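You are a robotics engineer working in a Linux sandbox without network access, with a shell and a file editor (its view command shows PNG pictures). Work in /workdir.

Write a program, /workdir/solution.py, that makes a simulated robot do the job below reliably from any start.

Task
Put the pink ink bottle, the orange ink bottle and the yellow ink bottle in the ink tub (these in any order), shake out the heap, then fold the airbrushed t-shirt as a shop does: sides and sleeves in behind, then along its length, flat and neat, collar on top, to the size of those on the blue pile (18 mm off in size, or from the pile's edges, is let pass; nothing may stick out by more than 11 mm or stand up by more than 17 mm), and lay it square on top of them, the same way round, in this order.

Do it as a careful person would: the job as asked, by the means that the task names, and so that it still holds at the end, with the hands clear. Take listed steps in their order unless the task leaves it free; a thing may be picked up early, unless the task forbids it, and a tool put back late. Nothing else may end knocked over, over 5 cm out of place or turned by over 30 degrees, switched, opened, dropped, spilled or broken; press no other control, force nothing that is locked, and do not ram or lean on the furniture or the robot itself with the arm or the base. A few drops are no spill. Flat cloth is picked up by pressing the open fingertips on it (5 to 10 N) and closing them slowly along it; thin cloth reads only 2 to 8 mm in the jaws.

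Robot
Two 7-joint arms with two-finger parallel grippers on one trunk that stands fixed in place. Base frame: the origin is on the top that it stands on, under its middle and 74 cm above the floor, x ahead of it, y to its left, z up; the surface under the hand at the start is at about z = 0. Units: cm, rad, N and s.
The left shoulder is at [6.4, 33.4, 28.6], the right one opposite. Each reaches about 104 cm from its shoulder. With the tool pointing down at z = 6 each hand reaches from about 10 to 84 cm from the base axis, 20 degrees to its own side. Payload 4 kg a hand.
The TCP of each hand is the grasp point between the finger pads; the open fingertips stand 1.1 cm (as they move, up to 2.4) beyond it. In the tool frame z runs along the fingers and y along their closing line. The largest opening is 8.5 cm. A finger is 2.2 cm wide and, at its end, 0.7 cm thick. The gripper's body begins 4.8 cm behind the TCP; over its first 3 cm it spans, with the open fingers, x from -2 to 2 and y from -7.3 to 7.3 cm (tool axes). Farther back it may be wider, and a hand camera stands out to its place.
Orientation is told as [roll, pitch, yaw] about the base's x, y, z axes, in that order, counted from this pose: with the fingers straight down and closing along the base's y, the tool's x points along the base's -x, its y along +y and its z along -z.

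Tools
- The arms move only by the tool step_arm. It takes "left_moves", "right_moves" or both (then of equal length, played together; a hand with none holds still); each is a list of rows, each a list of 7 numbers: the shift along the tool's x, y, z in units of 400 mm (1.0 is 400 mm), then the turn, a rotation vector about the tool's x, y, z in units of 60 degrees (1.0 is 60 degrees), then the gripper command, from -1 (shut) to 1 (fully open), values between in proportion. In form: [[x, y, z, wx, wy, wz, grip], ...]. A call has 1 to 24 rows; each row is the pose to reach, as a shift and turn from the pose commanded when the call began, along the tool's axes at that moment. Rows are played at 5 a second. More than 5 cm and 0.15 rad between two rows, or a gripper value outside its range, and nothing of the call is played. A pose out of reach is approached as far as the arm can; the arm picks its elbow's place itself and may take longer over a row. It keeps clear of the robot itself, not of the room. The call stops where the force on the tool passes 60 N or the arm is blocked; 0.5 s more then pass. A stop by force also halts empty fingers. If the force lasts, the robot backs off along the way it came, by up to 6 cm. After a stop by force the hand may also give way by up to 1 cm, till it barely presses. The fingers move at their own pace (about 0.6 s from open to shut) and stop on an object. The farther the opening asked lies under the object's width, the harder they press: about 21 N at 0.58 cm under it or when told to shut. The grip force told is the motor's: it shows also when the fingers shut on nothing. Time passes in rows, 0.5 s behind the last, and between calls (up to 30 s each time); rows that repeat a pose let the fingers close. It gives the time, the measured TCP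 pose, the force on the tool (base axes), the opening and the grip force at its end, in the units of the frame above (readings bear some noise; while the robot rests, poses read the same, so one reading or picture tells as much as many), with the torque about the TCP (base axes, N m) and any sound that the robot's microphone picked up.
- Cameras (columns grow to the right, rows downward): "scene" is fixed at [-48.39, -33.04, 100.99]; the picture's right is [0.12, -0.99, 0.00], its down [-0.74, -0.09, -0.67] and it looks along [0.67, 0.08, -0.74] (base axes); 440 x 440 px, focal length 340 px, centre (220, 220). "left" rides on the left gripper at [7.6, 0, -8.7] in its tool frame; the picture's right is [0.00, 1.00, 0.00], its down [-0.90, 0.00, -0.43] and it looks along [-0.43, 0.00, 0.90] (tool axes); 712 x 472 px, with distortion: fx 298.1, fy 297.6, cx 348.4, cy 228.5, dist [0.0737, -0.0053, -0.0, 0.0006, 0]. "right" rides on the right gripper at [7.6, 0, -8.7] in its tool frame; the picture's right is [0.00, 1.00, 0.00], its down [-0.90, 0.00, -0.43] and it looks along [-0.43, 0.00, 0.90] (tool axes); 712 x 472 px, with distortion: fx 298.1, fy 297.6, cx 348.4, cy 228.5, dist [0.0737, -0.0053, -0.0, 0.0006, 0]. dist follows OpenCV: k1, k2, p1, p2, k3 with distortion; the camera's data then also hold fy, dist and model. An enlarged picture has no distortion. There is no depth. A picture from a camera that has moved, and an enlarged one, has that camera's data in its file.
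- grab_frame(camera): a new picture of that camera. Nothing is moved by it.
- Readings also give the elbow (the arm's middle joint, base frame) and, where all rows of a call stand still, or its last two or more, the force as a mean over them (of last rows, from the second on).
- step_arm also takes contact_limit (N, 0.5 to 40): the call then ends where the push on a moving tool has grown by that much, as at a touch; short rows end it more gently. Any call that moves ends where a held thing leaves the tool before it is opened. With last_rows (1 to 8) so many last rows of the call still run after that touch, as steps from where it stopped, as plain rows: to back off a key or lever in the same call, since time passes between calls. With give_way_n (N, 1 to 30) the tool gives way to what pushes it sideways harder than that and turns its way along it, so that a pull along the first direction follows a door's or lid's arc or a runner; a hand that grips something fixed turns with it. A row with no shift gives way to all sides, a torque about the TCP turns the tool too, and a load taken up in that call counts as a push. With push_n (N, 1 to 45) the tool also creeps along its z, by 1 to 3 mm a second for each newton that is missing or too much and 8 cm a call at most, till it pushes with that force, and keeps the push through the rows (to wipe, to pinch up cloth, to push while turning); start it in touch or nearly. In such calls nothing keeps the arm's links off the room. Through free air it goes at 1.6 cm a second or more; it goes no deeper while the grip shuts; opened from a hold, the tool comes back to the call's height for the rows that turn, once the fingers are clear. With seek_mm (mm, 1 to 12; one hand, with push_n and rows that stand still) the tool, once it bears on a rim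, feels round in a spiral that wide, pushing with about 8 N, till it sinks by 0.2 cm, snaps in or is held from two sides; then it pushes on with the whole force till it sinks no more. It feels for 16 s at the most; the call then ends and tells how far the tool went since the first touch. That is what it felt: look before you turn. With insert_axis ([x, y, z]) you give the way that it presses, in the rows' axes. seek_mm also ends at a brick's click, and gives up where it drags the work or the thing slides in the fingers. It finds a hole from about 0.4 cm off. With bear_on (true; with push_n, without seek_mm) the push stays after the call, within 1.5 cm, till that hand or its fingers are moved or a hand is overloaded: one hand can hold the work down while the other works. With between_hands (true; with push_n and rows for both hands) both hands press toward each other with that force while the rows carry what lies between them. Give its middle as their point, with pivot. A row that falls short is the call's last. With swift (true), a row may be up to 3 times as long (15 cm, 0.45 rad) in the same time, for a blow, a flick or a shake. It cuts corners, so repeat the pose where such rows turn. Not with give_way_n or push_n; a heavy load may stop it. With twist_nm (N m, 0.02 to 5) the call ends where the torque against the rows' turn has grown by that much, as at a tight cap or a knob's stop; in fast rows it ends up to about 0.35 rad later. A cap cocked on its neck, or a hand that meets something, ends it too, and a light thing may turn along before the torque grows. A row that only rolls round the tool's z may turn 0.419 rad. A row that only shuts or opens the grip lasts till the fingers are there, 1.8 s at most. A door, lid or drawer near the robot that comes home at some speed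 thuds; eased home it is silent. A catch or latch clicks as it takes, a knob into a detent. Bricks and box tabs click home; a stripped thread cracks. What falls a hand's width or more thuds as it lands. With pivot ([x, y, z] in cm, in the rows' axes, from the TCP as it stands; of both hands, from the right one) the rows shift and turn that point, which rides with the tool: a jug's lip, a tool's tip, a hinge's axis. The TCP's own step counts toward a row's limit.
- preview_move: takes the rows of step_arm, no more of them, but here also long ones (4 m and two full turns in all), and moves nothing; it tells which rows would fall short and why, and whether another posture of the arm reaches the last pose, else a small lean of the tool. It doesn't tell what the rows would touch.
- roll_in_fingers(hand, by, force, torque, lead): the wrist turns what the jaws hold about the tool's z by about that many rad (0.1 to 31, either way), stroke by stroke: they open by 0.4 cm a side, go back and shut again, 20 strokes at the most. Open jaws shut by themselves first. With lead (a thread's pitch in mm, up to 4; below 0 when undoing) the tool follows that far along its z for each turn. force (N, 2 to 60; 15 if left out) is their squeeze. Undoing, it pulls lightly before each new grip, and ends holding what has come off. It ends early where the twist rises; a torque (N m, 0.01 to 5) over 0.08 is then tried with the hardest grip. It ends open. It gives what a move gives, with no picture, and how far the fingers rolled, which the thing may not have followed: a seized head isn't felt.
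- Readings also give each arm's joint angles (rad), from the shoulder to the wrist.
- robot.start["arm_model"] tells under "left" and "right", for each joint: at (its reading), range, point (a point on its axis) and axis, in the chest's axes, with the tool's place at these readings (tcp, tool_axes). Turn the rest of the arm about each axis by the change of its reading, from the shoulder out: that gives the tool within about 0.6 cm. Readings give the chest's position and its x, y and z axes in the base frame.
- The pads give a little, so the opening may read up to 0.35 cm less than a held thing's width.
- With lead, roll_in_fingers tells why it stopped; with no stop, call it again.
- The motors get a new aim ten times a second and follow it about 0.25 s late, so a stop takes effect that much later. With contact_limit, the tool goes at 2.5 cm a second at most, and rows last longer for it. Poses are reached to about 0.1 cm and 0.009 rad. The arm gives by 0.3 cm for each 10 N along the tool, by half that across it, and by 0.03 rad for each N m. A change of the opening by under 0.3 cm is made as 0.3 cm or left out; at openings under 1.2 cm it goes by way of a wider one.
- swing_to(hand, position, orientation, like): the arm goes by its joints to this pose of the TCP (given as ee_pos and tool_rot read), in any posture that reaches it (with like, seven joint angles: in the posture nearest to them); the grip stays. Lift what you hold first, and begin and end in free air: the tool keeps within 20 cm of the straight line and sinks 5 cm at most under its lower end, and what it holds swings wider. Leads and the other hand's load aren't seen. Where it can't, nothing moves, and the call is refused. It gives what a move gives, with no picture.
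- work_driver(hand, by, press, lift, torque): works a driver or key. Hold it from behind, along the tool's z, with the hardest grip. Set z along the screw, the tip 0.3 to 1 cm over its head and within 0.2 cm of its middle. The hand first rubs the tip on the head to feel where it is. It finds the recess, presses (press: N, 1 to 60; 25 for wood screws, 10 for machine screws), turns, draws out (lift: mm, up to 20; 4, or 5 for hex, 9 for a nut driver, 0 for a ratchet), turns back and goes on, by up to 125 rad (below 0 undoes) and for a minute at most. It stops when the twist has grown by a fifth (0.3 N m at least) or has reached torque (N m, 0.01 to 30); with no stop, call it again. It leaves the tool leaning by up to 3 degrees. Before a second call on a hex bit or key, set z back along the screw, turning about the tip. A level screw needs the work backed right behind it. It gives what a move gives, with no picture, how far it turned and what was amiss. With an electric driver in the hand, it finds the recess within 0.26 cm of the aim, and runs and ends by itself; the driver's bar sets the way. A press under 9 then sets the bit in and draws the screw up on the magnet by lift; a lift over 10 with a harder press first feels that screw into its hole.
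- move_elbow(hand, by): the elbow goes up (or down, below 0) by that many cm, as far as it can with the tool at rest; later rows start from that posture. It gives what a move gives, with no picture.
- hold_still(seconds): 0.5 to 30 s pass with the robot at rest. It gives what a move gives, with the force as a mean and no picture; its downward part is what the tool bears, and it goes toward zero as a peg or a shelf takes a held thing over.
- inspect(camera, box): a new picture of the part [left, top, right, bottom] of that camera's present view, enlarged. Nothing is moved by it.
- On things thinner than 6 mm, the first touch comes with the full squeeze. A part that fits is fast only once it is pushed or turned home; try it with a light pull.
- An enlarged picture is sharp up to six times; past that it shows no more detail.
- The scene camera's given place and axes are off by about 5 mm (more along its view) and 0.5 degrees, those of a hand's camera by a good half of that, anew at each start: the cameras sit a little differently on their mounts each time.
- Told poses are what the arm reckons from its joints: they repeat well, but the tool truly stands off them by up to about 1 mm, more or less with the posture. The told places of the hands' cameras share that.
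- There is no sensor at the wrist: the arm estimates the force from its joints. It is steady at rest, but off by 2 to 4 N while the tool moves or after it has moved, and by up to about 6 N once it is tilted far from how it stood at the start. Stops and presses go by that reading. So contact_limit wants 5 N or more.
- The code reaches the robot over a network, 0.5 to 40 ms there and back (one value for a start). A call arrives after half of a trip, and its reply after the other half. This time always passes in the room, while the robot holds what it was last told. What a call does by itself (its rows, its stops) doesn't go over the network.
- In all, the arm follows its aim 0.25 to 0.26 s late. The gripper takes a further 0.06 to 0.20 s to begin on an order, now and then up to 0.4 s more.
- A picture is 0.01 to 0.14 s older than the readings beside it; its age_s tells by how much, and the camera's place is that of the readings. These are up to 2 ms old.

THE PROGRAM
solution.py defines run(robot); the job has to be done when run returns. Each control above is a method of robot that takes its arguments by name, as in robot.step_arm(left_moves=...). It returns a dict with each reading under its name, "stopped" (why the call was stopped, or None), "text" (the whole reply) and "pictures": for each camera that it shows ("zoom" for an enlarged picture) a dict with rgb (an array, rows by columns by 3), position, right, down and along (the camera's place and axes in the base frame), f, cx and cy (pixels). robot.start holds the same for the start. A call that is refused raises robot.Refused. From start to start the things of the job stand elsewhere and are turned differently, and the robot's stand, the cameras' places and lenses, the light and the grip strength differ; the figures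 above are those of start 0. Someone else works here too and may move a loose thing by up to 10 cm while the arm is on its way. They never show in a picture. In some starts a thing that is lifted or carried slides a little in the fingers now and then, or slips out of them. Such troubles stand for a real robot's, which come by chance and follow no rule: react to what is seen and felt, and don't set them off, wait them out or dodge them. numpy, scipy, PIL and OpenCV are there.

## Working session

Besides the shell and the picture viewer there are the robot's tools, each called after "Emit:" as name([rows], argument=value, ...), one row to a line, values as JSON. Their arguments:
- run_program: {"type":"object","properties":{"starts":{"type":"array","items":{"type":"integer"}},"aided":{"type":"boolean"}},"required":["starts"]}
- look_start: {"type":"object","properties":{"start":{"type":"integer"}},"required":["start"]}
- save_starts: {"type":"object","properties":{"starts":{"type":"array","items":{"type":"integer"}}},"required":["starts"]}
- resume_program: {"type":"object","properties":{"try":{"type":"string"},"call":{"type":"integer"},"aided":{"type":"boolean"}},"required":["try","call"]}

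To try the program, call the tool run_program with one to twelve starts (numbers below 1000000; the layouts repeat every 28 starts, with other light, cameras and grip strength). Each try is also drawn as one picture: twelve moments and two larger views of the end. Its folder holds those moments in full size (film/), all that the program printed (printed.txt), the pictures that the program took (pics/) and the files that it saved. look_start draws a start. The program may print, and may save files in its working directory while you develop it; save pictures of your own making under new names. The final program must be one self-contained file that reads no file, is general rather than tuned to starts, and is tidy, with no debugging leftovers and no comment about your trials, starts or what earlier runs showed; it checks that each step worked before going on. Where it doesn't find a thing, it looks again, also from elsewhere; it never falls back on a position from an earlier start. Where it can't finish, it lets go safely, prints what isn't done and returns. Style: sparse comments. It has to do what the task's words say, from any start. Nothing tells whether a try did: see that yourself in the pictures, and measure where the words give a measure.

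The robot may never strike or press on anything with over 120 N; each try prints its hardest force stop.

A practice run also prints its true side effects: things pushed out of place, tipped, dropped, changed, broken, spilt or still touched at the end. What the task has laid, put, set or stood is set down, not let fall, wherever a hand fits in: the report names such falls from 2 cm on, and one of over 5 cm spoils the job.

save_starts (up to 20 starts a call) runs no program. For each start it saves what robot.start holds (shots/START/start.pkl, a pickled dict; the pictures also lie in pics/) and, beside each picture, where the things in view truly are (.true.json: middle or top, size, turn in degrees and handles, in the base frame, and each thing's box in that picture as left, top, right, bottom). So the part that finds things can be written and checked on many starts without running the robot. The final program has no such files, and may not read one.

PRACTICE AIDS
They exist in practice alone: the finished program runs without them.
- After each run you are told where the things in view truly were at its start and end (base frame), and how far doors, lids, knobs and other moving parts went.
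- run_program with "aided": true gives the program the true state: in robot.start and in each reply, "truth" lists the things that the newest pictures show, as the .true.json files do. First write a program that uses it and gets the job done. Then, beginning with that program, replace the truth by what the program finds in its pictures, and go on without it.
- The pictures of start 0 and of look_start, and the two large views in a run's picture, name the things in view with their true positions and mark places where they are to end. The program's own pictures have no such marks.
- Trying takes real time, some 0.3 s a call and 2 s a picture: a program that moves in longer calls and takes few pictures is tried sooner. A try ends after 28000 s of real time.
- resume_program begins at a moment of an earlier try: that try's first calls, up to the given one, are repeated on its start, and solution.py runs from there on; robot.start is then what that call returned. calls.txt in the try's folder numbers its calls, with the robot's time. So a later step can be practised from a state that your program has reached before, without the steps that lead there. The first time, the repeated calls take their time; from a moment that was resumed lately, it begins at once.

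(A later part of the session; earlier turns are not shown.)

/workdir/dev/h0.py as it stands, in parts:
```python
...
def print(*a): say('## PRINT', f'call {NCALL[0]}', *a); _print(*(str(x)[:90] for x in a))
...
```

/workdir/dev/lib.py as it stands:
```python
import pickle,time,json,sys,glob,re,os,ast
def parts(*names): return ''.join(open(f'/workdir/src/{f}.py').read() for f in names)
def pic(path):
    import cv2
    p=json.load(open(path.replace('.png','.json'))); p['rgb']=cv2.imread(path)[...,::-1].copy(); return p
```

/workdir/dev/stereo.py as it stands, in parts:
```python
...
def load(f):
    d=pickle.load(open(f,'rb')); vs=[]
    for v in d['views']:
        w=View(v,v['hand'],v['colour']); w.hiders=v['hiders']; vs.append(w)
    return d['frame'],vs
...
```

View /tmp/a.png

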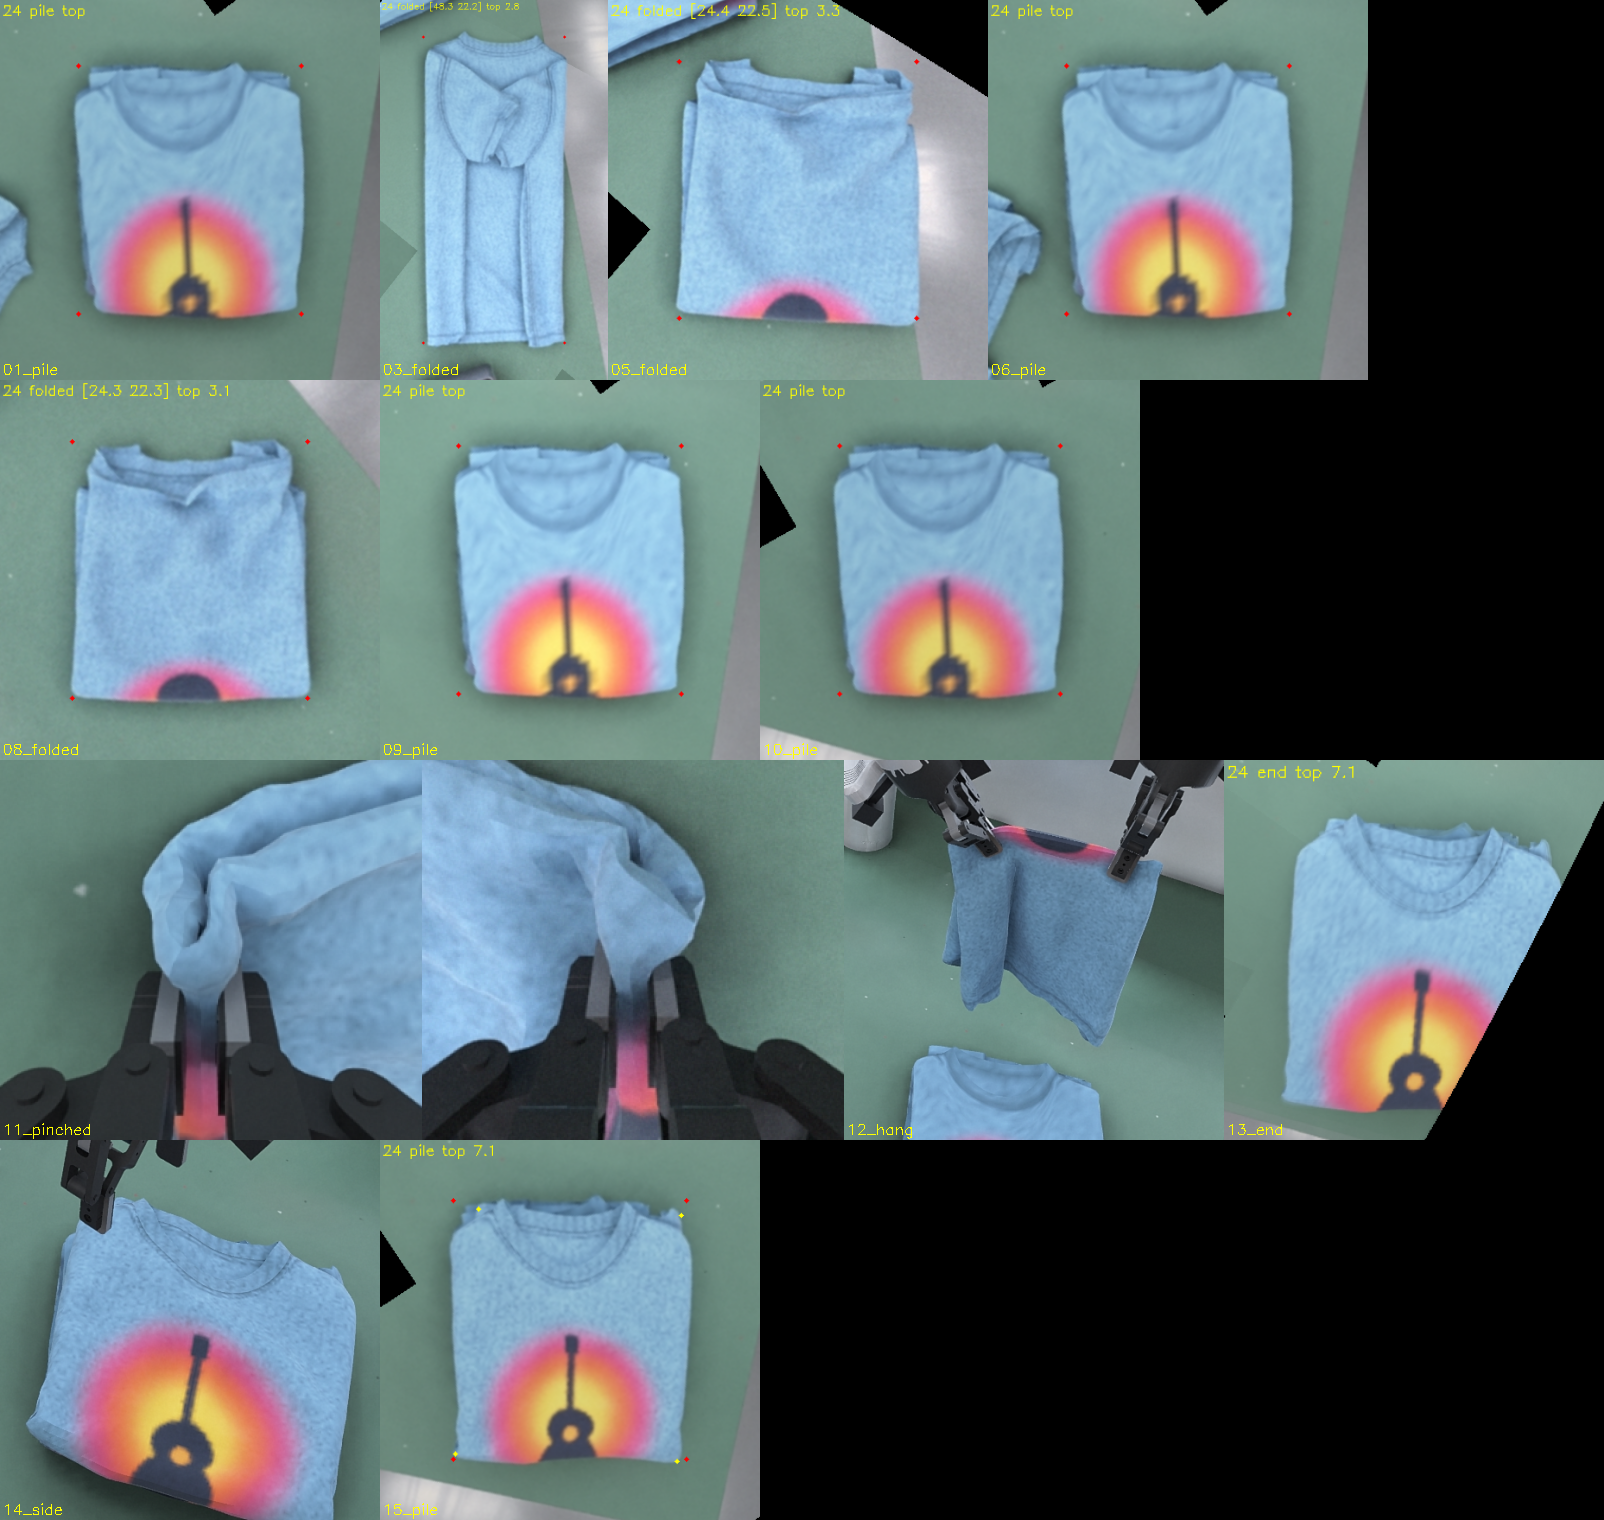

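```bash
cd /workdir
python - <<'E'
import json,glob,numpy as np
for s in range(28):
    P=[]
    for f in glob.glob(f'shots/{s}/pics/*.true.json'):
        d=json.load(open(f)); d=d if isinstance(d,list) else d.get('things',d)
        for t in d:
            if t['name']=='folded t-shirt' and (t['centre'],t['yaw'],t['size']) not in P: P.append((t['centre'],t['yaw'],t['size']))
    P.sort(key=lambda p:-p[0][2])
    if len(P)==2:
        a=np.radians(P[0][1]); d=np.subtract(P[1][0],P[0][0])[:2]; print(s,P[0],P[1][1]-P[0][1],np.round([d@[-np.sin(a),np.cos(a)],d@[np.cos(a),np.sin(a)]],1),P[1][2])
    else: print(s,P)
E
ls runs/009_start6 runs/007_start0 | head -60; python dev/stereo.py 025_start24/v13:4.1 025_start24/v15:4.1 2>&1 | tail -2; python dev/stereo.py 025_start24/v13:4.1
```

```text
0 []
1 ([21.9, -79.9, 3.1], -89.0, [21.5, 24.4, 2.1]) -3.0 [ 0.9 -0.4] [21.5, 24.4, 2.1]
2 [([61.4, 36.4, 3.1], 40.0, [21.5, 24.4, 2.1])]
3 ([33.0, 81.1, 3.1], 83.0, [21.5, 24.4, 2.1]) -2.0 [0.9 0.2] [21.5, 24.4, 2.1]
4 ([21.6, -80.4, 3.1], -88.0, [21.5, 24.4, 2.1]) -2.0 [ 1.  -0.6] [21.5, 24.4, 2.1]
5 ([22.5, -71.0, 3.1], -93.0, [21.5, 24.4, 2.1]) -3.0 [ 0.9 -0. ] [21.5, 24.4, 2.1]
6 ([19.1, -82.6, 3.1], -88.0, [21.5, 24.4, 2.1]) -2.0 [ 0.9 -0.6] [21.5, 24.4, 2.1]
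7 ([73.5, 37.8, 3.1], 49.0, [21.5, 24.4, 2.1]) -2.0 [ 1.3 -0.7] [21.5, 24.4, 2.1]
8 ([17.4, -69.9, 3.1], -87.0, [21.5, 24.4, 2.1]) -3.0 [ 1.  -0.5] [21.5, 24.4, 2.1]
9 ([57.9, 42.5, 3.1], 34.0, [21.5, 24.4, 2.1]) -3.0 [1.  0.1] [21.5, 24.4, 2.1]
10 ([27.2, 80.1, 3.1], 79.0, [21.5, 24.4, 2.1]) -3.0 [1.1 0.2] [21.5, 24.4, 2.1]
11 ([34.8, 82.2, 3.1], 94.0, [21.5, 24.4, 2.1]) -3.0 [ 1.1 -0.5] [21.5, 24.4, 2.1]
12 []
13 []
14 ([73.4, 35.6, 3.1], 49.0, [21.5, 24.4, 2.1]) -2.0 [ 1.2 -0.6] [21.5, 24.4, 2.1]
15 ([40.2, 79.0, 3.1], 92.0, [21.5, 24.4, 2.1]) -2.0 [ 0.9 -0.5] [21.5, 24.4, 2.1]
16 []
17 []
18 ([19.4, -70.1, 3.1], -76.0, [21.5, 24.4, 2.1]) -3.0 [ 1.3 -1. ] [21.5, 24.4, 2.1]
19 ([73.9, 33.0, 3.1], 62.0, [21.5, 24.4, 2.1]) -2.0 [ 1.3 -1. ] [21.5, 24.4, 2.1]
20 [([29.0, 83.7, 3.1], 89.0, [21.5, 24.4, 2.1])]
21 []
22 ([29.1, 80.0, 3.1], 76.0, [21.5, 24.4, 2.1]) -3.0 [ 1.  -0.1] [21.5, 24.4, 2.1]
23 []
24 ([66.2, 34.1, 3.1], 56.0, [21.5, 24.4, 2.1]) -2.0 [ 1.4 -1. ] [21.5, 24.4, 2.1]
25 ([36.9, 82.4, 3.1], 89.0, [21.5, 24.4, 2.1]) -2.0 [ 0.9 -0.2] [21.5, 24.4, 2.1]
26 ([30.2, 79.6, 3.1], 76.0, [21.5, 24.4, 2.1]) -2.0 [ 1. -0.] [21.5, 24.4, 2.1]
27 []
runs/007_start0:
calls.txt
film
film.png
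log.txt
pics
printed.txt
room.pkl
solution.py
x01.pkl
x01_look.png
x02_hang.png
x03.pkl
x03_look.png
x04_hang.png
x05.pkl
x05_look.png
x06_hang.png
x07.pkl
x07_look.png
x08.pkl
x08_look.png
x09_hang.png
x10.pkl
x10_look.png
x11_hang.png
x12.pkl
x12_look.png

runs/009_start6:
calls.txt
film
film.png
log.txt
pics
printed.txt
room.pkl
solution.py
>  - Expected Ptr<cv::UMat> for argument 'src'

025_start24/v13 3 [array([66., 32., 30.]), array([63., 36., 30.]), array([68., 28., 30.])]
```

View /tmp/a.png

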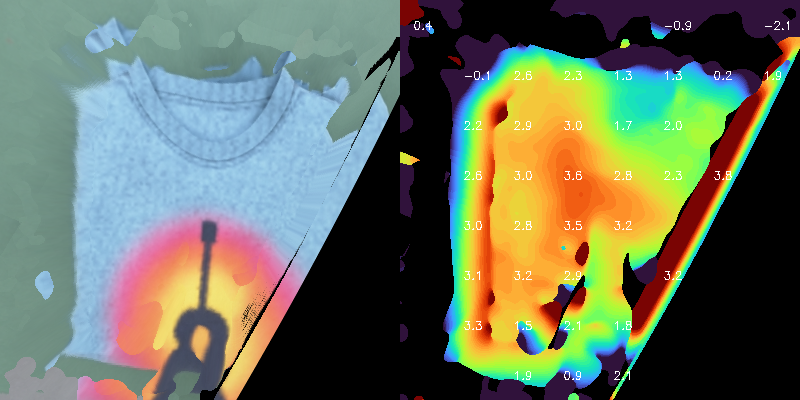

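```bash
cd /workdir; for r in runs/00[4-9]_* runs/01[01]*; do n=$(grep -c 'STOP\|bottle again' $r/log.txt 2>/dev/null); s=$(grep -c 'left the tool' $r/log.txt 2>/dev/null); [ "$s" != 0 ] && echo $r $n $s; done; grep -h 'left the tool' runs/00[4-9]_*/log.txt | cut -c1-330; echo; grep -h "bottle" runs/00[5-9]_*/printed.txt | sort | uniq -c | sort -rn | head -20
```

```text
runs/004_start0
runs/004_start1
runs/004_start10
runs/004_start13
runs/004_start14
runs/004_start17
runs/004_start2
runs/004_start20
runs/004_start3
runs/004_start5
runs/004_start7
runs/004_start9
runs/005_start1 4 1
runs/005_start4 3 1
runs/007_start13 4 1
runs/007_start14 7 2
runs/007_start4 4 1
runs/008_start0 4 1
runs/008_start17 4 2
runs/009_start16 1 2
runs/010_start6
runs/011_start12
[63 t=129.4 R=494] step 18  |r [57.12, -66.68, 40.88] F[-0.8, 2.5, 1.7] w0.0 STOP stopped in row 9 (right hand): the held thing left the tool; the commanded pose is now the measured one
[32 t=56.3 R=156] step 3  |l [17.21, -23.92, 20.56] F[-1.8, -0.9, -1.9] w0.0 STOP stopped in row 3 (left hand): the held thing left the tool; the commanded pose is now the measured one
[48 t=103.1 R=160] step 3  |r [22.1, 20.71, 20.46] F[0.9, 0.7, 0.5] w2.42 STOP stopped in row 3 (right hand): the held thing left the tool; the commanded pose is now the measured one
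[82 t=196.3 R=717] step 14 {'contact_limit': 5.0} |l [74.14, 42.16, 44.64] F[-0.1, -0.1, -0.1] w0.19 |r [59.83, -10.2, 44.85] F[1.8, -2.0, -0.1] w0.0 STOP stopped in row 14 (right hand): the held thing left the tool; the commanded pose is now the measured one
## R=717 trouble stopped in row 14 (right hand): the held thing left the tool; the commanded pose is now the measured one
[19 t=37.9 R=70] step 4  |l [21.0, -2.57, 20.4] F[-1.0, 0.1, -0.8] w0.0 STOP stopped in row 4 (left hand): the held thing left the tool; the commanded pose is now the measured one
[61 t=133.5 R=217] step 3  |r [17.88, 4.58, 10.96] F[0.4, 2.1, 3.7] w3.4 STOP stopped in row 3 (right hand): the held thing left the tool; the commanded pose is now the measured one
[121 t=259.8 R=917] step 13 {'contact_limit': 5.0} |l [62.99, 54.49, 46.12] F[0.7, -0.7, 0.0] w0.28 |r [63.14, -0.56, 45.84] F[-0.3, 1.4, -1.4] w0.0 STOP stopped in row 13 (right hand): the held thing left the tool; the commanded pose is now the measured one
## R=917 trouble stopped in row 13 (right hand): the held thing left the tool; the commanded pose is now the measured one
[20 t=47.2 R=91] step 4  |r [12.06, -66.71, 6.99] F[1.5, 1.5, 0.0] w8.52 STOP stopped in row 3 (right hand): the held thing left the tool; the commanded pose is now the measured one
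<run_path>.Slipped: stopped in row 3 (right hand): the held thing left the tool; the commanded pose is now the measured one

      2 Looking for the bottle again: the orange bottle is not in the tub
      2 Looking for the bottle again: stopped in row 3 (right hand): the held thing left the tool; the commanded pose is now the measured one
      1 Looking for the bottle again: the pink bottle is not in the tub
      1 Looking for the bottle again: stopped in row 4 (left hand): the held thing left the tool; the commanded pose is now the measured one
```

```bash
cd /workdir; python - <<'E'
import pickle,numpy as np,glob,json
exec(open('dev/lib.py').read().replace('__file__','"/workdir/dev/lib.py"'))
E
cat dev/lib.py | head -40; cat dev/rep.py; python - <<'E'
import json,glob,numpy as np
for s in range(28):
    P={}
    for f in sorted(glob.glob(f'/workdir/shots/{s}/pics/*.true.json')):
        d=json.load(open(f)); d=d if isinstance(d,list) else d.get('things',d)
        for t in d:
            if 'ink' in t['name']: P[t['name']]=t
    print(s,[(k[:8],v.get('centre',v.get('top'))[:2]) for k,v in P.items()])
print(P)
E
```

```text
import pickle,time,json,sys,glob,re,os,ast
def parts(*names): return ''.join(open(f'/workdir/src/{f}.py').read() for f in names)
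def pic(path):
    import cv2
    p=json.load(open(path.replace('.png','.json'))); p['rgb']=cv2.imread(path)[...,::-1].copy(); return p
"""replay of logged looks"""
import sys; sys.path.insert(0,'/workdir/dev')
from lib import *
def note(*a):
    if os.environ.get('N'): print('  note',*a)
exec(parts(*sorted(f[:-3] for f in os.listdir('/workdir/src') if f.endswith('.py')))); exec(open('/workdir/dev/off.py').read())
np.set_printoptions(precision=1,suppress=True,linewidth=200)
def shirt_of(d):
    g=Grid(d['outline'],20,.3); m=cv2.fillPoly(np.zeros(g.xy.shape[:2],np.uint8),[np.round((d['outline']-g.origin)/g.cell)[:,::-1].astype(np.int32)],1)>0
    sh=Shirt.__new__(Shirt); Shape.__init__(sh,g,m); sp=product(*(np.arange(a,b,2.) for a,b in zip(sh.outline.min(0),sh.outline.max(0)))); sh.samples=sp[sh.depth(sp)>0]; sh.printed=d['printed']; return sh
def looks(run,s):
    for f in sorted(glob.glob(f'/workdir/runs/{run}_start{s}/x[0-9]*.pkl')):
        d=pickle.load(open(f,'rb')); d['name']=f'{s}.{int(os.path.basename(f)[1:3])}'; d['png']=f.replace('.pkl','_look.png'); yield d
def folder(run,s):
    class R: start=pickle.load(open(f'/workdir/shots/{s%28}/start.pkl','rb'))
    rig=Rig(R); d=pickle.load(open(f'/workdir/runs/{run}_start{s}/room.pkl' if run else f'/workdir/rooms/{s}.pkl','rb')); T={}
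    for k,v in d.items():
        o=(Block if 'frame' in v else Lump).__new__(Block if 'frame' in v else Lump); o.__dict__.update(v); T[k]=o
    b=T.pop('bench'); side=np.sign(to_local(b.frame,T['heap'].xy)[1]); rig.room=room=Room(b,[side]); room.things.update(T)
    for i,k in zip(INKS,TUB_SPOTS): room.things[i]=standing(to_world(room.things['tub'].frame,k))
    heap=room.things['heap'].xy; l=heading(b.frame[2]); l=l*np.sign((heap-b.xy)@l); n=perp(heading(b.frame[2]))*side; o=b.xy+l*b.size[0]/2+n*b.size[1]/2
    rig.W=lambda a,bb:o-a*l-bb*n; rig.tab=lambda p:np.stack([(o-np.asarray(p)[...,:2])@l,(o-np.asarray(p)[...,:2])@n],-1); rig.l=l
    Folder.look=lambda s,*n:None; Folder.see_pile=lambda s,*a:s.room.things['pile']
    return rig,Folder(rig)
def overlay(d,m=None,marks=(),text='',cell=240):
    im=cv2.imread(d['png'])[...,::-1].copy(); c=(d['outline'].max(0)+d['outline'].min(0))/2; n=im.shape[0]
    im=cv2.medianBlur(im,5)
    def dot(p,col,r=0): i=n-1-((np.array(p[:2])-c+36)/.3).round().astype(int); cv2.circle(im,(int(i[1]),int(i[0])),r,col,-1)
    if m is not None:
        for p,f in zip(to_world(m.frame,PATTERN.outline),m.fits): dot(p,(0,255,0) if f>.5 else (255,255,255),int(f>.5))
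    t=d['truth']
    if t:
        for k,p in enumerate(t['own_corners']+[t['neck']]): dot(p,[(0,0,0),(0,0,0),(255,255,0),(255,255,0),(255,0,255)][k],2)
    for p in marks: dot(p,(255,0,0),4)
    im[:15]=0; cv2.putText(im,d['name']+' '+text,(2,11),0,.4,(255,255,0),1); return im
0 [('pink ink', [2.4, -17.3]), ('ink tub ', [16.1, 0.3]), ('orange i', [9.7, -15.6]), ('yellow i', [24.4, -16.6])]
1 [('pink ink', [6.7, -20.0]), ('ink tub ', [20.4, -5.1]), ('orange i', [19.4, -21.4]), ('yellow i', [25.5, -20.4]), ('ink tub', [20.4, -5.1])]
2 [('pink ink', [23.6, -7.6]), ('ink tub ', [7.8, -12.3]), ('orange i', [19.9, -1.8]), ('yellow i', [8.8, 3.7])]
3 [('pink ink', [42.7, 20.0]), ('ink tub ', [30.3, 7.0]), ('orange i', [33.2, 22.0]), ('yellow i', [25.9, 19.5]), ('ink tub', [30.3, 7.0])]
4 [('pink ink', [10.2, -19.2]), ('ink tub ', [17.8, -4.9]), ('orange i', [17.2, -23.9]), ('yellow i', [26.5, -18.2])]
5 [('pink ink', [9.4, -10.9]), ('ink tub ', [19.9, 3.9]), ('orange i', [19.4, -14.4]), ('yellow i', [27.6, -11.3]), ('ink tub', [19.9, 3.9])]
6 [('pink ink', [5.6, -18.6]), ('ink tub ', [18.9, -3.4]), ('orange i', [16.1, -22.7]), ('yellow i', [27.5, -21.6]), ('ink tub', [18.9, -3.4])]
7 [('pink ink', [36.9, -14.6]), ('ink tub ', [19.9, -16.6]), ('orange i', [29.0, -8.5]), ('yellow i', [23.7, -3.3]), ('ink tub', [19.9, -16.6])]
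8 [('pink ink', [10.4, -11.3]), ('ink tub ', [19.1, 6.6]), ('orange i', [18.5, -13.2]), ('yellow i', [29.0, -12.3])]
9 [('pink ink', [24.4, -10.4]), ('ink tub ', [7.2, -13.1]), ('orange i', [21.5, -0.4]), ('yellow i', [9.1, 6.8]), ('ink tub', [7.2, -13.1])]
10 [('pink ink', [43.0, 18.3]), ('ink tub ', [29.4, 4.2]), ('orange i', [35.0, 24.9]), ('yellow i', [25.5, 16.8]), ('ink tub', [29.4, 4.2])]
11 [('pink ink', [42.2, 20.8]), ('ink tub ', [29.7, 3.3]), ('orange i', [32.3, 20.6]), ('yellow i', [21.2, 17.7]), ('ink tub', [29.7, 3.3])]
12 [('pink ink', [42.9, 17.2]), ('ink tub ', [32.5, 5.0]), ('orange i', [33.5, 20.1]), ('yellow i', [25.5, 22.3]), ('ink tub', [32.5, 5.0])]
13 [('pink ink', [41.2, 22.3]), ('ink tub ', [30.1, 7.1]), ('orange i', [31.7, 24.2]), ('yellow i', [21.9, 20.8]), ('ink tub', [30.1, 7.1])]
14 [('pink ink', [39.5, -15.6]), ('ink tub ', [18.2, -18.8]), ('orange i', [31.0, -7.1]), ('yellow i', [23.0, -4.1]), ('ink tub', [18.2, -18.8])]
15 [('pink ink', [42.1, 19.0]), ('ink tub ', [32.2, 7.7]), ('orange i', [32.2, 23.6]), ('yellow i', [22.3, 19.1]), ('ink tub', [32.2, 7.7])]
16 [('pink ink', [6.7, -10.9]), ('ink tub ', [21.1, 4.0]), ('orange i', [18.9, -12.0]), ('yellow i', [29.3, -11.7]), ('ink tub', [21.1, 4.0])]
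17 [('pink ink', [1.3, -24.2]), ('orange i', [14.8, -29.4]), ('yellow i', [23.5, -23.5])]
18 [('pink ink', [5.4, -10.0]), ('ink tub ', [16.9, 5.3]), ('orange i', [14.8, -14.0]), ('yellow i', [27.7, -10.7])]
19 [('pink ink', [37.7, -15.8]), ('ink tub ', [18.5, -15.3]), ('orange i', [28.9, -6.6]), ('yellow i', [24.9, -0.4]), ('ink tub', [18.5, -15.3])]
20 [('pink ink', [44.3, 22.1]), ('ink tub ', [29.6, 4.8]), ('orange i', [30.0, 20.1]), ('yellow i', [21.5, 19.6]), ('ink tub', [29.6, 4.8])]
21 [('pink ink', [44.1, 16.7]), ('ink tub ', [29.7, 3.8]), ('orange i', [31.3, 20.4]), ('yellow i', [24.9, 18.4]), ('ink tub', [29.7, 3.8])]
22 [('pink ink', [40.1, 20.0]), ('ink tub ', [32.5, 5.5]), ('orange i', [30.9, 21.4]), ('yellow i', [20.6, 21.3]), ('ink tub', [32.5, 5.5])]
23 [('pink ink', [44.6, 20.6]), ('ink tub ', [29.6, 4.5]), ('orange i', [32.8, 21.8]), ('yellow i', [25.6, 18.6]), ('ink tub', [29.6, 4.5])]
24 [('pink ink', [28.6, -13.3]), ('ink tub ', [13.2, -17.6]), ('orange i', [25.0, -8.2]), ('yellow i', [16.5, -1.3])]
25 [('pink ink', [43.8, 21.0]), ('ink tub ', [32.7, 6.1]), ('orange i', [34.9, 22.9]), ('yellow i', [21.5, 19.4]), ('ink tub', [32.7, 6.1])]
26 [('pink ink', [40.9, 17.7]), ('ink tub ', [29.5, 3.8]), ('orange i', [32.9, 23.5]), ('yellow i', [21.3, 20.8]), ('ink tub', [29.5, 3.8])]
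27 [('pink ink', [36.4, -18.8]), ('ink tub ', [16.8, -17.7]), ('orange i', [31.8, -10.5]), ('yellow i', [23.5, -6.1]), ('ink tub', [16.8, -17.7])]
{'pink ink bottle': {'name': 'pink ink bottle', 'centre': [36.4, -18.8, 5.0], 'size': [3.6, 3.6, 9.9], 'yaw': 14.0, 'tilt': 0, 'foot_top_z': [0.0, 9.9], 'box': [118, 195, 132, 222]}, 'ink tub inside': {'name': 'ink tub inside', 'top': [16.8, -17.7, 0.4], 'size': [14.0, 12.0], 'yaw': 35.0}, 'orange ink bottle': {'name': 'orange ink bottle', 'centre': [31.8, -10.5, 5.0], 'size': [3.6, 3.6, 9.9], 'yaw': 32.0, 'tilt': 0, 'foot_top_z': [0.0, 9.9], 'box': [147, 195, 160, 222]}, 'yellow ink bottle': {'name': 'yellow ink bottle', 'centre': [23.5, -6.1, 5.0], 'size': [3.6, 3.6, 9.9], 'yaw': 35.0, 'tilt': 0, 'foot_top_z': [0.0, 9.9], 'box': [172, 185, 184, 212]}, 'ink tub': {'name': 'ink tub', 'centre': [16.8, -17.7, 2.3], 'size': [15.0, 13.0, 4.5], 'yaw': 35.0, 'tilt': 0, 'foot_top_z': [0.0, 4.5], 'box': [143, 163, 181, 201]}}
```

```bash
cd /workdir; for r in 005_start4 007_start13 007_start14 008_start17 ; do echo == $r; grep -v 'grab\|LOOK' runs/$r/log.txt | grep -B7 -A14 'left the tool' | cut -c1-210 | head -34; done; echo; grep -v grab runs/009_start16/log.txt | head -22 | cut -c1-200; echo; grep -v grab runs/007_start24/log.txt | grep -B14 -A6 'STOP' | head -40| cut -c1-200
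```

```text
== 005_start4
[26 t=44.9 R=130] step 8 {'contact_limit': 6} |l [20.32, -5.7, 7.44] F[-2.2, -0.3, -1.3] w3.56 STOP stopped in row 8 (left hand): the force on the tool changed by as much as was asked; the commanded pose now li
[27 t=48.0 R=136] step 9  |l [20.39, -5.71, 20.41] F[-0.9, -0.5, -2.8] w8.53 
  put [20.3, -5.7, 5.4] 0 [20.27 -5.7 ]
BOTTLE orange ink bottle left 3.5 3.2 [ 17.2  -23.9    7.     0.31  -0.29  -0.09   6.  ] [16.57 -0.92  7.4  -1.14 -0.13  0.27  5.  ]
[29 t=51.7 R=147] step 13  |l [17.16, -23.92, 20.03] F[-1.8, -1.0, -1.4] w8.53 
  now [17.2, -23.9, 5.0] [ 17.2 -23.9]
[31 t=55.1 R=154] step 10  |l [17.2, -23.93, 6.97] F[-1.4, -1.0, -1.7] w3.56 
[32 t=56.3 R=156] step 3  |l [17.21, -23.92, 20.56] F[-1.8, -0.9, -1.9] w0.0 STOP stopped in row 3 (left hand): the held thing left the tool; the commanded pose is now the measured one
[33 t=59.5 R=159] step 13  |l [16.66, -0.86, 20.44] F[-2.2, -0.7, -0.4] w0.0 
  held [17.4, -23.9, 5.0] 0 {'name': 'ink tub inside', 'top': [17.8, -4.9, 0.4], 'size': [14.0, 12.0], 'yaw': -108.0}
[36 t=61.0 R=164] step 3  |l [16.62, -0.91, 9.92] F[-0.5, -0.8, -1.6] w0.0 
[37 t=63.1 R=170] step 8 {'contact_limit': 6} |l [16.6, -0.85, 6.85] F[-0.9, -0.6, -1.1] w0.0 
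[38 t=66.4 R=177] step 9  |l [16.62, -0.92, 19.81] F[-2.7, -0.6, -0.7] w8.53 
  put [17.4, -23.9, 5.0] 0 [16.57 -0.92]
BOTTLE pink ink bottle right 4.0 2.1 [ 10.2  -19.2    7.     1.28  -0.13  -0.43   6.  ] [14.47 -7.39  7.4   0.73 -0.33 -0.3   5.  ]
[40 t=69.0 R=185] step 6  |l [34.1, 13.77, 26.01] F[-3.4, -0.5, -2.5] w8.53 
[41 t=74.3 R=195] step 24  |r [12.67, -19.03, 23.56] F[1.2, 1.8, -1.0] w8.53 
[42 t=75.5 R=197] step 2  |r [10.38, -19.13, 19.95] F[0.3, 3.1, -0.8] w8.53 
  now [10.2, -19.2, 5.0] [ 10.2 -19.2]
[44 t=78.7 R=202] step 9  |r [10.23, -19.18, 7.02] F[0.6, 1.3, -1.8] w3.44 
[45 t=79.8 R=204] step 3  |r [10.3, -19.18, 20.5] F[0.0, 0.3, -1.9] w3.44 
[46 t=81.4 R=206] step 5  |r [14.59, -7.36, 20.39] F[-0.2, 0.4, -3.0] w3.44 
== 007_start13
[39 t=85.0 R=136] step 11 {'contact_limit': 6} |l [27.56, 7.21, 7.39] F[0.2, 0.6, 0.1] w3.46 STOP stopped in row 8 (left hand): the force on the tool changed by as much as was asked; the commanded pose now li
[40 t=88.5 R=140] step 9  |l [27.51, 7.22, 20.39] F[0.0, -1.1, -0.9] w8.5 
[42 t=92.9 R=147] step 8  |l [39.97, 33.03, 38.06] F[-0.9, 0.4, -0.8] w8.5 
[43 t=96.8 R=151] step 13  |r [21.72, 20.67, 19.91] F[-1.2, 0.1, 1.6] w8.5 
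[45 t=98.5 R=155] swin  {'hand': 'right'} |r [21.69, 20.66, 19.99] F[0.4, 1.2, -0.1] w8.5 
[46 t=100.2 R=156] step 6  |r [22.16, 20.67, 7.0] F[0.2, 2.0, 1.5] w5.98 
[47 t=101.9 R=158] step 4  |r [22.11, 20.68, 7.02] F[-0.5, 1.0, -0.6] w3.53 
[48 t=103.1 R=160] step 3  |r [22.1, 20.71, 20.46] F[0.9, 0.7, 0.5] w2.42 STOP stopped in row 3 (right hand): the held thing left the tool; the commanded pose is now the measured one
[49 t=104.0 R=161] step 1  |r [22.07, 20.71, 17.93] F[0.6, 2.1, -0.1] w0.0 
[50 t=108.9 R=166] step 22 {'contact_limit': 7} |r [22.11, 20.73, 7.04] F[-1.5, -0.4, 1.0] w0.0 
[51 t=111.6 R=170] step 7  |r [22.14, 20.72, 18.97] F[-0.1, 1.6, -0.9] w8.47 
[52 t=113.7 R=172] step 7  |r [24.77, 15.46, 26.0] F[0.2, 1.3, -0.5] w8.47 
[54 t=116.4 R=177] step 5  |r [36.06, -2.16, 26.07] F[-0.5, 2.1, -1.0] w8.47 
[55 t=118.9 R=179] swin  {'hand': 'right'} |r [36.08, -2.14, 26.06] F[-0.9, 2.3, 0.6] w8.47 
[56 t=122.4 R=183] step 14  |l [39.32, 26.13, 50.06] F[-1.3, 1.4, -1.2] w8.5 
## BOTTLES FAILED no hand can move the bottles
## BOTTLES DONE R=185 57
[58 t=130.8 R=201] step 16  |l [-3.82, 74.94, 37.96] F[-0.7, -0.2, -0.5] w8.5 
[61 t=134.0 R=208] step 8  |l [-6.73, 86.91, 11.17] F[0.4, -1.0, -0.2] w4.03 
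[62 t=137.7 R=231] swin  {'hand': 'left'} |l [-6.82, 86.82, 11.25] F[-0.8, -0.6, -0.4] w4.03 
[64 t=138.9 R=241] step 3  |l [-6.89, 86.7, 3.41] F[-1.1, -0.1, 0.8] w4.03 
[65 t=140.2 R=258] step 4 {'push_n': 7} |l [-6.86, 86.73, 2.93] F[0.0, -1.3, 4.9] w4.03 
== 007_start14
[74 t=172.6 R=512] swin  {'hand': 'right'} |r [25.01, 10.73, 11.26] F[-0.1, -1.1, -0.4] w4.05 
[75 t=176.3 R=517] step 12  |l [40.89, 49.34, 11.36] F[0.3, -0.9, 0.3] w4.05 
[77 t=177.5 R=524] step 3  |l [40.79, 49.39, 3.43] F[-0.8, 0.6, 0.3] w4.05 |r [25.01, 10.64, 3.41] F[1.8, 0.5, 0.6] w4.05 
[78 t=178.8 R=539] step 4 {'push_n': 7} |l [40.8, 49.39, 2.64] F[-1.3, 0.2, 1.5] w4.05 |r [25.03, 10.69, 2.73] F[0.2, -2.8, 5.0] w4.05 
[79 t=187.9 R=638] step 11  |l [40.76, 49.33, 2.55] F[-1.8, 1.0, 5.0] w0.24 |r [24.96, 10.88, 2.87] F[-2.8, 0.2, 8.7] w0.65 
[80 t=188.6 R=647] step 1  |l [40.75, 49.34, 3.91] F[-1.1, 0.1, 0.6] w0.19 |r [25.05, 10.66, 3.89] F[0.6, -0.3, -2.2] w0.57 
[81 t=193.1 R=685] step 19  |l [72.52, 36.01, 44.67] F[-2.0, -0.2, -0.7] w0.19 |r [61.47, -4.21, 44.79] F[1.3, 1.6, -1.0] w0.57 
[82 t=196.3 R=717] step 14 {'contact_limit': 5.0} |l [74.14, 42.16, 44.64] F[-0.1, -0.1, -0.1] w0.19 |r [59.83, -10.2, 44.85] F[1.8, -2.0, -0.1] w0.0 STOP stopped in row 14 (right hand): the held thing left the
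## R=717 trouble stopped in row 14 (right hand): the held thing left the tool; the commanded pose is now the measured one
[83 t=198.7 R=733] step 5  |r [59.83, -10.18, 44.81] F[1.7, -1.8, -0.3] w8.53 
[84 t=202.1 R=764] step 7  |l [74.08, 42.19, 14.45] F[-1.2, -0.2, -0.3] w0.19 
[85 t=205.7 R=828] step 22 {'contact_limit': 7} |l [74.23, 42.2, 8.46] F[-1.9, 0.3, 3.7] w0.19 STOP stopped in row 15 (left hand): the force on the tool changed by as much as was asked; the commanded pose now l
[86 t=208.2 R=870] step 6  |l [74.16, 42.12, 15.39] F[-1.4, 0.3, -1.2] w8.53 
[87 t=211.3 R=880] step 9  |l [56.37, 67.46, 25.94] F[-0.9, -0.4, -1.0] w8.53 
[88 t=214.2 R=883] step 8  |r [39.03, 18.32, 49.95] F[1.1, 0.0, -1.2] w8.53 
[91 t=218.2 R=892] step 6  |r [21.57, 6.98, 61.95] F[-0.7, 1.2, 0.4] w8.53 
[92 t=220.8 R=895] step 10  |l [65.86, 25.02, 11.16] F[0.0, 0.5, 0.4] w4.0 
[93 t=224.0 R=899] step 8  |r [45.69, -16.12, 72.04] F[1.5, -0.2, 0.6] w8.53 
[94 t=227.0 R=902] swin  {'hand': 'right'} |r [45.68, -16.15, 72.05] F[1.0, 0.7, 1.1] w8.53 
[96 t=228.3 R=911] step 3  |l [65.95, 25.01, 3.55] F[0.2, -0.6, 0.5] w4.0 
[97 t=229.6 R=925] step 4 {'push_n': 7} |l [65.99, 25.09, 2.7] F[-0.9, -0.6, 1.8] w4.0 
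[98 t=233.8 R=967] step 11  |l [66.04, 24.94, 2.7] F[0.9, -0.7, 5.8] w0.24 
[99 t=234.5 R=973] step 1  |l [65.87, 25.05, 3.89] F[0.4, 1.3, -0.4] w0.24 
== 008_start17
[113 t=234.3 R=679] step 12  |l [25.07, -26.72, 11.3] F[0.3, -1.6, 0.5] w3.96 
[114 t=238.4 R=683] step 14  |r [48.51, -62.04, 11.24] F[-0.7, 2.2, -1.9] w4.04 
[116 t=240.4 R=699] step 3  |l [25.03, -26.69, 2.87] F[0.7, -0.9, -0.4] w3.96 |r [48.47, -62.09, 2.82] F[-0.8, 1.8, 0.3] w4.04 
[117 t=248.2 R=797] step 8  |l [25.28, -26.85, 2.77] F[0.8, 0.0, 8.5] w0.48 |r [48.49, -62.34, 2.85] F[-4.8, -0.8, 12.5] w0.72 
[118 t=248.9 R=805] step 1  |l [25.03, -26.74, 3.69] F[-0.6, -0.5, 0.2] w0.44 |r [48.53, -62.09, 3.48] F[0.6, 0.0, -2.1] w0.56 
[119 t=255.1 R=864] step 24  |l [52.73, 28.89, 46.01] F[0.0, -1.3, -0.5] w0.44 |r [59.46, -12.97, 45.79] F[0.3, 3.1, -1.9] w0.56 
[120 t=256.7 R=884] step 5  |l [62.98, 48.28, 46.05] F[-0.2, -0.5, 0.4] w0.44 |r [63.17, 5.81, 45.77] F[-0.1, 2.5, -1.6] w0.56 
[121 t=259.8 R=917] step 13 {'contact_limit': 5.0} |l [62.99, 54.49, 46.12] F[0.7, -0.7, 0.0] w0.28 |r [63.14, -0.56, 45.84] F[-0.3, 1.4, -1.4] w0.0 STOP stopped in row 13 (right hand): the held thing left the 
## R=917 trouble stopped in row 13 (right hand): the held thing left the tool; the commanded pose is now the measured one
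[122 t=263.1 R=938] step 5  |r [63.12, -0.42, 45.82] F[-1.6, 1.6, -0.5] w8.52 
[123 t=267.7 R=973] step 19  |l [61.28, 53.66, 60.49] F[0.9, -0.9, 0.4] w0.28 
[125 t=272.8 R=1021] step 22  |l [22.0, 7.04, 3.04] F[1.0, 1.1, 3.0] w0.24 
[126 t=277.2 R=1050] step 6  |l [22.08, 7.08, 11.71] F[-0.5, -0.7, -0.4] w8.52 
[127 t=280.6 R=1053] step 9  |l [39.31, 39.76, 26.03] F[0.1, -0.2, 0.2] w8.52 
[130 t=285.0 R=1061] step 6  |l [57.99, 33.08, 37.96] F[1.0, -1.1, 0.9] w8.52 
[131 t=287.9 R=1064] step 12  |r [29.4, 25.67, 11.24] F[0.7, -0.2, -0.8] w4.08 
[132 t=289.5 R=1065] swin  {'hand': 'right'} |r [29.39, 25.59, 11.25] F[-0.7, 0.8, -1.0] w4.08 
[133 t=292.1 R=1069] step 5  |l [45.76, 49.64, 38.0] F[0.7, 1.1, 1.0] w8.52 
[135 t=293.4 R=1075] step 3  |r [29.45, 25.69, 2.87] F[-0.5, 0.8, -0.3] w4.08 
[136 t=300.9 R=1140] step 8  |r [29.31, 25.8, 2.67] F[-3.2, 0.2, 5.8] w0.64 
[137 t=301.6 R=1149] step 1  |r [29.45, 25.55, 3.6] F[-0.1, 2.2, -1.6] w0.6 
## R=1149 line [28.91 27.53] 0.6
[138 t=305.7 R=1199] step 17  |r [33.94, 34.12, 60.4] F[1.2, 0.8, -4.0] w0.48 

[1 t=5.1 R=4] step 21  |l [53.95, -6.22, 28.18] F[-0.8, 0.5, -0.2] w8.52 |r [47.72, -49.41, 28.71] F[0.5, 0.9, 1.4] w8.52 
[4 t=9.5 R=14] step 7  |r [39.92, -32.98, 49.97] F[0.7, 1.6, -2.8] w8.52 
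[6 t=13.2 R=19] step 9  |l [37.23, 19.76, 49.95] F[-0.5, 1.3, 0.8] w8.52 
[8 t=16.6 R=25] step 8  |r [24.4, -61.65, 50.06] F[1.6, 3.1, 0.8] w8.52 
[10 t=20.5 R=31] step 8  |l [34.2, 52.13, 50.05] F[0.1, -0.5, -0.1] w8.52 
[12 t=33.1 R=72] step 6  |r [5.02, -67.05, 37.95] F[1.3, 2.0, -1.9] w8.52 
## PILE [ 12.17 -69.41   0.04] [22.74 20.54] [([12.2, -69.3, 3.1], -86.0), ([13.3, -68.6, 1.0], -89.0)]
## PUSH 1 (np.float64(15.84155225999148), array([ 12.75, -84.17,   1.9 ,  -1.53,  -0.01,   0.35,   8.5 ]))
[14 t=35.8 R=77] step 8  |r [12.86, -84.12, 13.86] F[0.4, 0.9, -0.1] w8.52 
[15 t=39.4 R=80] swin  {'hand': 'right'} |r [12.8, -84.17, 13.94] F[0.8, 0.4, 1.2] w8.52 
[16 t=40.5 R=81] step 3  |r [12.78, -84.23, 1.95] F[-0.7, 0.2, 0.2] w8.52 
[17 t=42.5 R=83] step 7  |r [12.59, -78.09, 1.98] F[-0.1, -3.4, 3.2] w8.52 
[18 t=44.4 R=86] step 7  |r [12.3, -72.02, 2.1] F[2.3, -3.2, 4.5] w8.6 
[19 t=46.3 R=90] step 7  |r [12.03, -66.02, 2.13] F[0.8, -5.9, 8.1] w8.64 
[20 t=47.2 R=91] step 4  |r [12.06, -66.71, 6.99] F[1.5, 1.5, 0.0] w8.52 STOP stopped in row 3 (right hand): the held thing left the tool; the commanded pose is now the measured one
Traceback (most recent call last):
  File "solution.py", line 2009, in run
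    rig.play(rig.script(hand).by(-d * (mode < 2)).by(z=14))
    ~~~~~~~~^^^^^^^^^^^^^^^^^^^^^^^^^^^^^^^^^^^^^^^^^^^^^^^
  File "solution.py", line 621, in play
    raise Slipped(stopped)
<run_path>.Slipped: stopped in row 3 (right hand): the held thing left the tool; the commanded pose is now the measured one

[7 t=22.2 R=31] step 11  |r [-19.44, -88.42, 25.96] F[-0.6, -1.4, -1.0] w8.53 
[8 t=27.6 R=37] step 24  |l [5.25, -17.21, 48.18] F[1.3, 1.1, 1.6] w8.53 
[9 t=29.8 R=39] step 4  |l [-5.81, -17.63, 50.07] F[2.1, 2.7, 1.9] w8.53 
[11 t=35.8 R=51] step 23  |l [40.03, 32.96, 49.72] F[-0.6, 0.5, 0.6] w8.53 
[13 t=39.8 R=58] step 9  |r [-19.26, -56.0, 49.9] F[0.2, -1.6, 0.4] w8.53 
[15 t=41.6 R=62] step 3  |l [37.27, 46.34, 49.85] F[-1.5, 0.6, 1.0] w8.53 
## THINGS {'mast': [-2.0, 0.0], 'left': [6.0, 33.0], 'right': [6.0, -33.0], 'rag 3': [-7.6, 16.7], 'pile': [66.0, 34.5], 'heap': [42.0, 61.8], 'tub': [13.6, -17.5], 'pink': [28.8, -13.2], 'orange': [2
[17 t=49.3 R=76] step 15  |l [28.75, -13.33, 19.73] F[-1.1, 0.5, -0.1] w8.53 
[19 t=51.6 R=80] swin  {'hand': 'left'} |l [28.79, -13.35, 19.86] F[-0.1, 1.5, 0.3] w8.53 
[20 t=53.1 R=81] step 5  |l [28.8, -12.9, 6.96] F[0.1, 0.0, -1.2] w6.05 
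[21 t=54.9 R=84] step 4  |l [28.87, -12.91, 7.05] F[-1.3, 0.9, -0.2] w3.53 
[22 t=56.0 R=86] step 3  |l [28.8, -12.9, 20.46] F[0.8, 0.2, -1.0] w3.53 
[23 t=57.4 R=87] step 3  |l [17.54, -16.32, 20.34] F[1.5, 0.9, 0.6] w3.53 
[25 t=58.9 R=91] step 3  |l [17.31, -16.23, 9.81] F[0.4, 0.6, 0.1] w3.53 
[26 t=61.2 R=94] step 11 {'contact_limit': 6} |l [17.31, -16.31, 7.44] F[-0.5, 1.8, 0.8] w3.53 STOP stopped in row 9 (left hand): the force on the tool changed by as much as was asked; the commanded p
[27 t=64.3 R=97] step 9  |l [17.32, -16.23, 20.44] F[0.5, 1.6, 0.0] w8.5 
[29 t=66.7 R=101] step 3  |l [24.92, -7.45, 19.93] F[-0.1, 0.1, 0.2] w8.5 
[31 t=68.5 R=105] step 5  |l [25.18, -7.95, 6.95] F[0.9, 0.9, -0.5] w6.01 
[32 t=70.2 R=107] step 4  |l [25.18, -7.96, 6.98] F[1.2, 1.1, -0.1] w3.56 
[33 t=71.5 R=109] step 3  |l [25.22, -8.0, 20.41] F[0.2, 0.4, -0.1] w3.56 
[34 t=74.6 R=113] step 12  |l [11.24, -15.96, 20.35] F[0.2, 0.4, 0.0] w3.56 
[36 t=76.7 R=117] step 3  |l [11.07, -16.11, 9.96] F[-0.2, 0.3, -0.7] w3.56 
[37 t=78.9 R=120] step 11 {'contact_limit': 6} |l [11.12, -16.15, 7.36] F[-0.4, 2.6, 1.7] w3.56 STOP stopped in row 9 (left hand): the force on the tool changed by as much as was asked; the commanded 
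[38 t=82.1 R=123] step 9  |l [11.16, -16.19, 20.32] F[0.1, 1.5, 0.8] w8.53 
[40 t=86.4 R=130] step 7  |l [27.63, 8.54, 23.6] F[0.8, 0.7, 1.3] w8.53 
[41 t=88.6 R=132] swin  {'hand': 'left'} |l [27.62, 8.5, 23.64] F[1.0, 0.4, 1.1] w8.53 
[42 t=89.6 R=133] step 1  |l [29.88, 12.16, 24.11] F[0.6, 0.6, 0.5] w8.53 
[43 t=90.7 R=134] step 2  |l [34.58, 19.17, 25.11] F[1.1, 1.9, 0.7] w8.53 
[44 t=93.9 R=138] swin  {'hand': 'left'} |l [34.56, 19.15, 25.12] F[2.2, 1.5, 1.4] w8.53 
[45 t=95.2 R=139] step 2  |l [39.4, 26.22, 26.0] F[3.1, 0.5, 0.8] w8.53 
[46 t=101.4 R=145] step 24  |r [35.73, -20.0, 29.08] F[0.6, -0.3, -1.2] w8.53 
[47 t=103.5 R=148] step 8  |r [16.17, -0.56, 19.92] F[0.5, 1.3, 0.6] w8.53 
[49 t=107.3 R=154] swin  {'hand': 'right'} |r [16.14, -0.51, 19.94] F[-0.6, -0.8, -1.2] w8.53 
[50 t=108.9 R=156] step 5  |r [16.52, -1.23, 6.95] F[-0.6, 0.2, 1.3] w6.05 
[51 t=110.6 R=157] step 4  |r [16.5, -1.29, 7.04] F[0.5, -0.5, -0.5] w3.53 
[52 t=111.8 R=159] step 3  |r [16.44, -1.34, 20.43] F[1.0, 0.1, -1.6] w3.53 
[53 t=113.6 R=161] step 6  |r [13.04, -21.87, 20.33] F[0.8, 0.3, -1.3] w3.53 
[55 t=115.0 R=165] step 3  |r [17.18, -18.72, 20.33] F[0.0, -0.3, -1.5] w3.53 
[57 t=116.4 R=169] step 3  |r [13.16, -21.67, 20.29] F[1.4, 0.2, -3.0] w3.53 
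[59 t=118.1 R=173] step 4  |r [17.29, -18.39, 12.77] F[0.7, -0.3, 3.8] w3.53 STOP stopped in row 4 (right hand): the force on the tool passed its limit at 60 N (the readings are from after the
```

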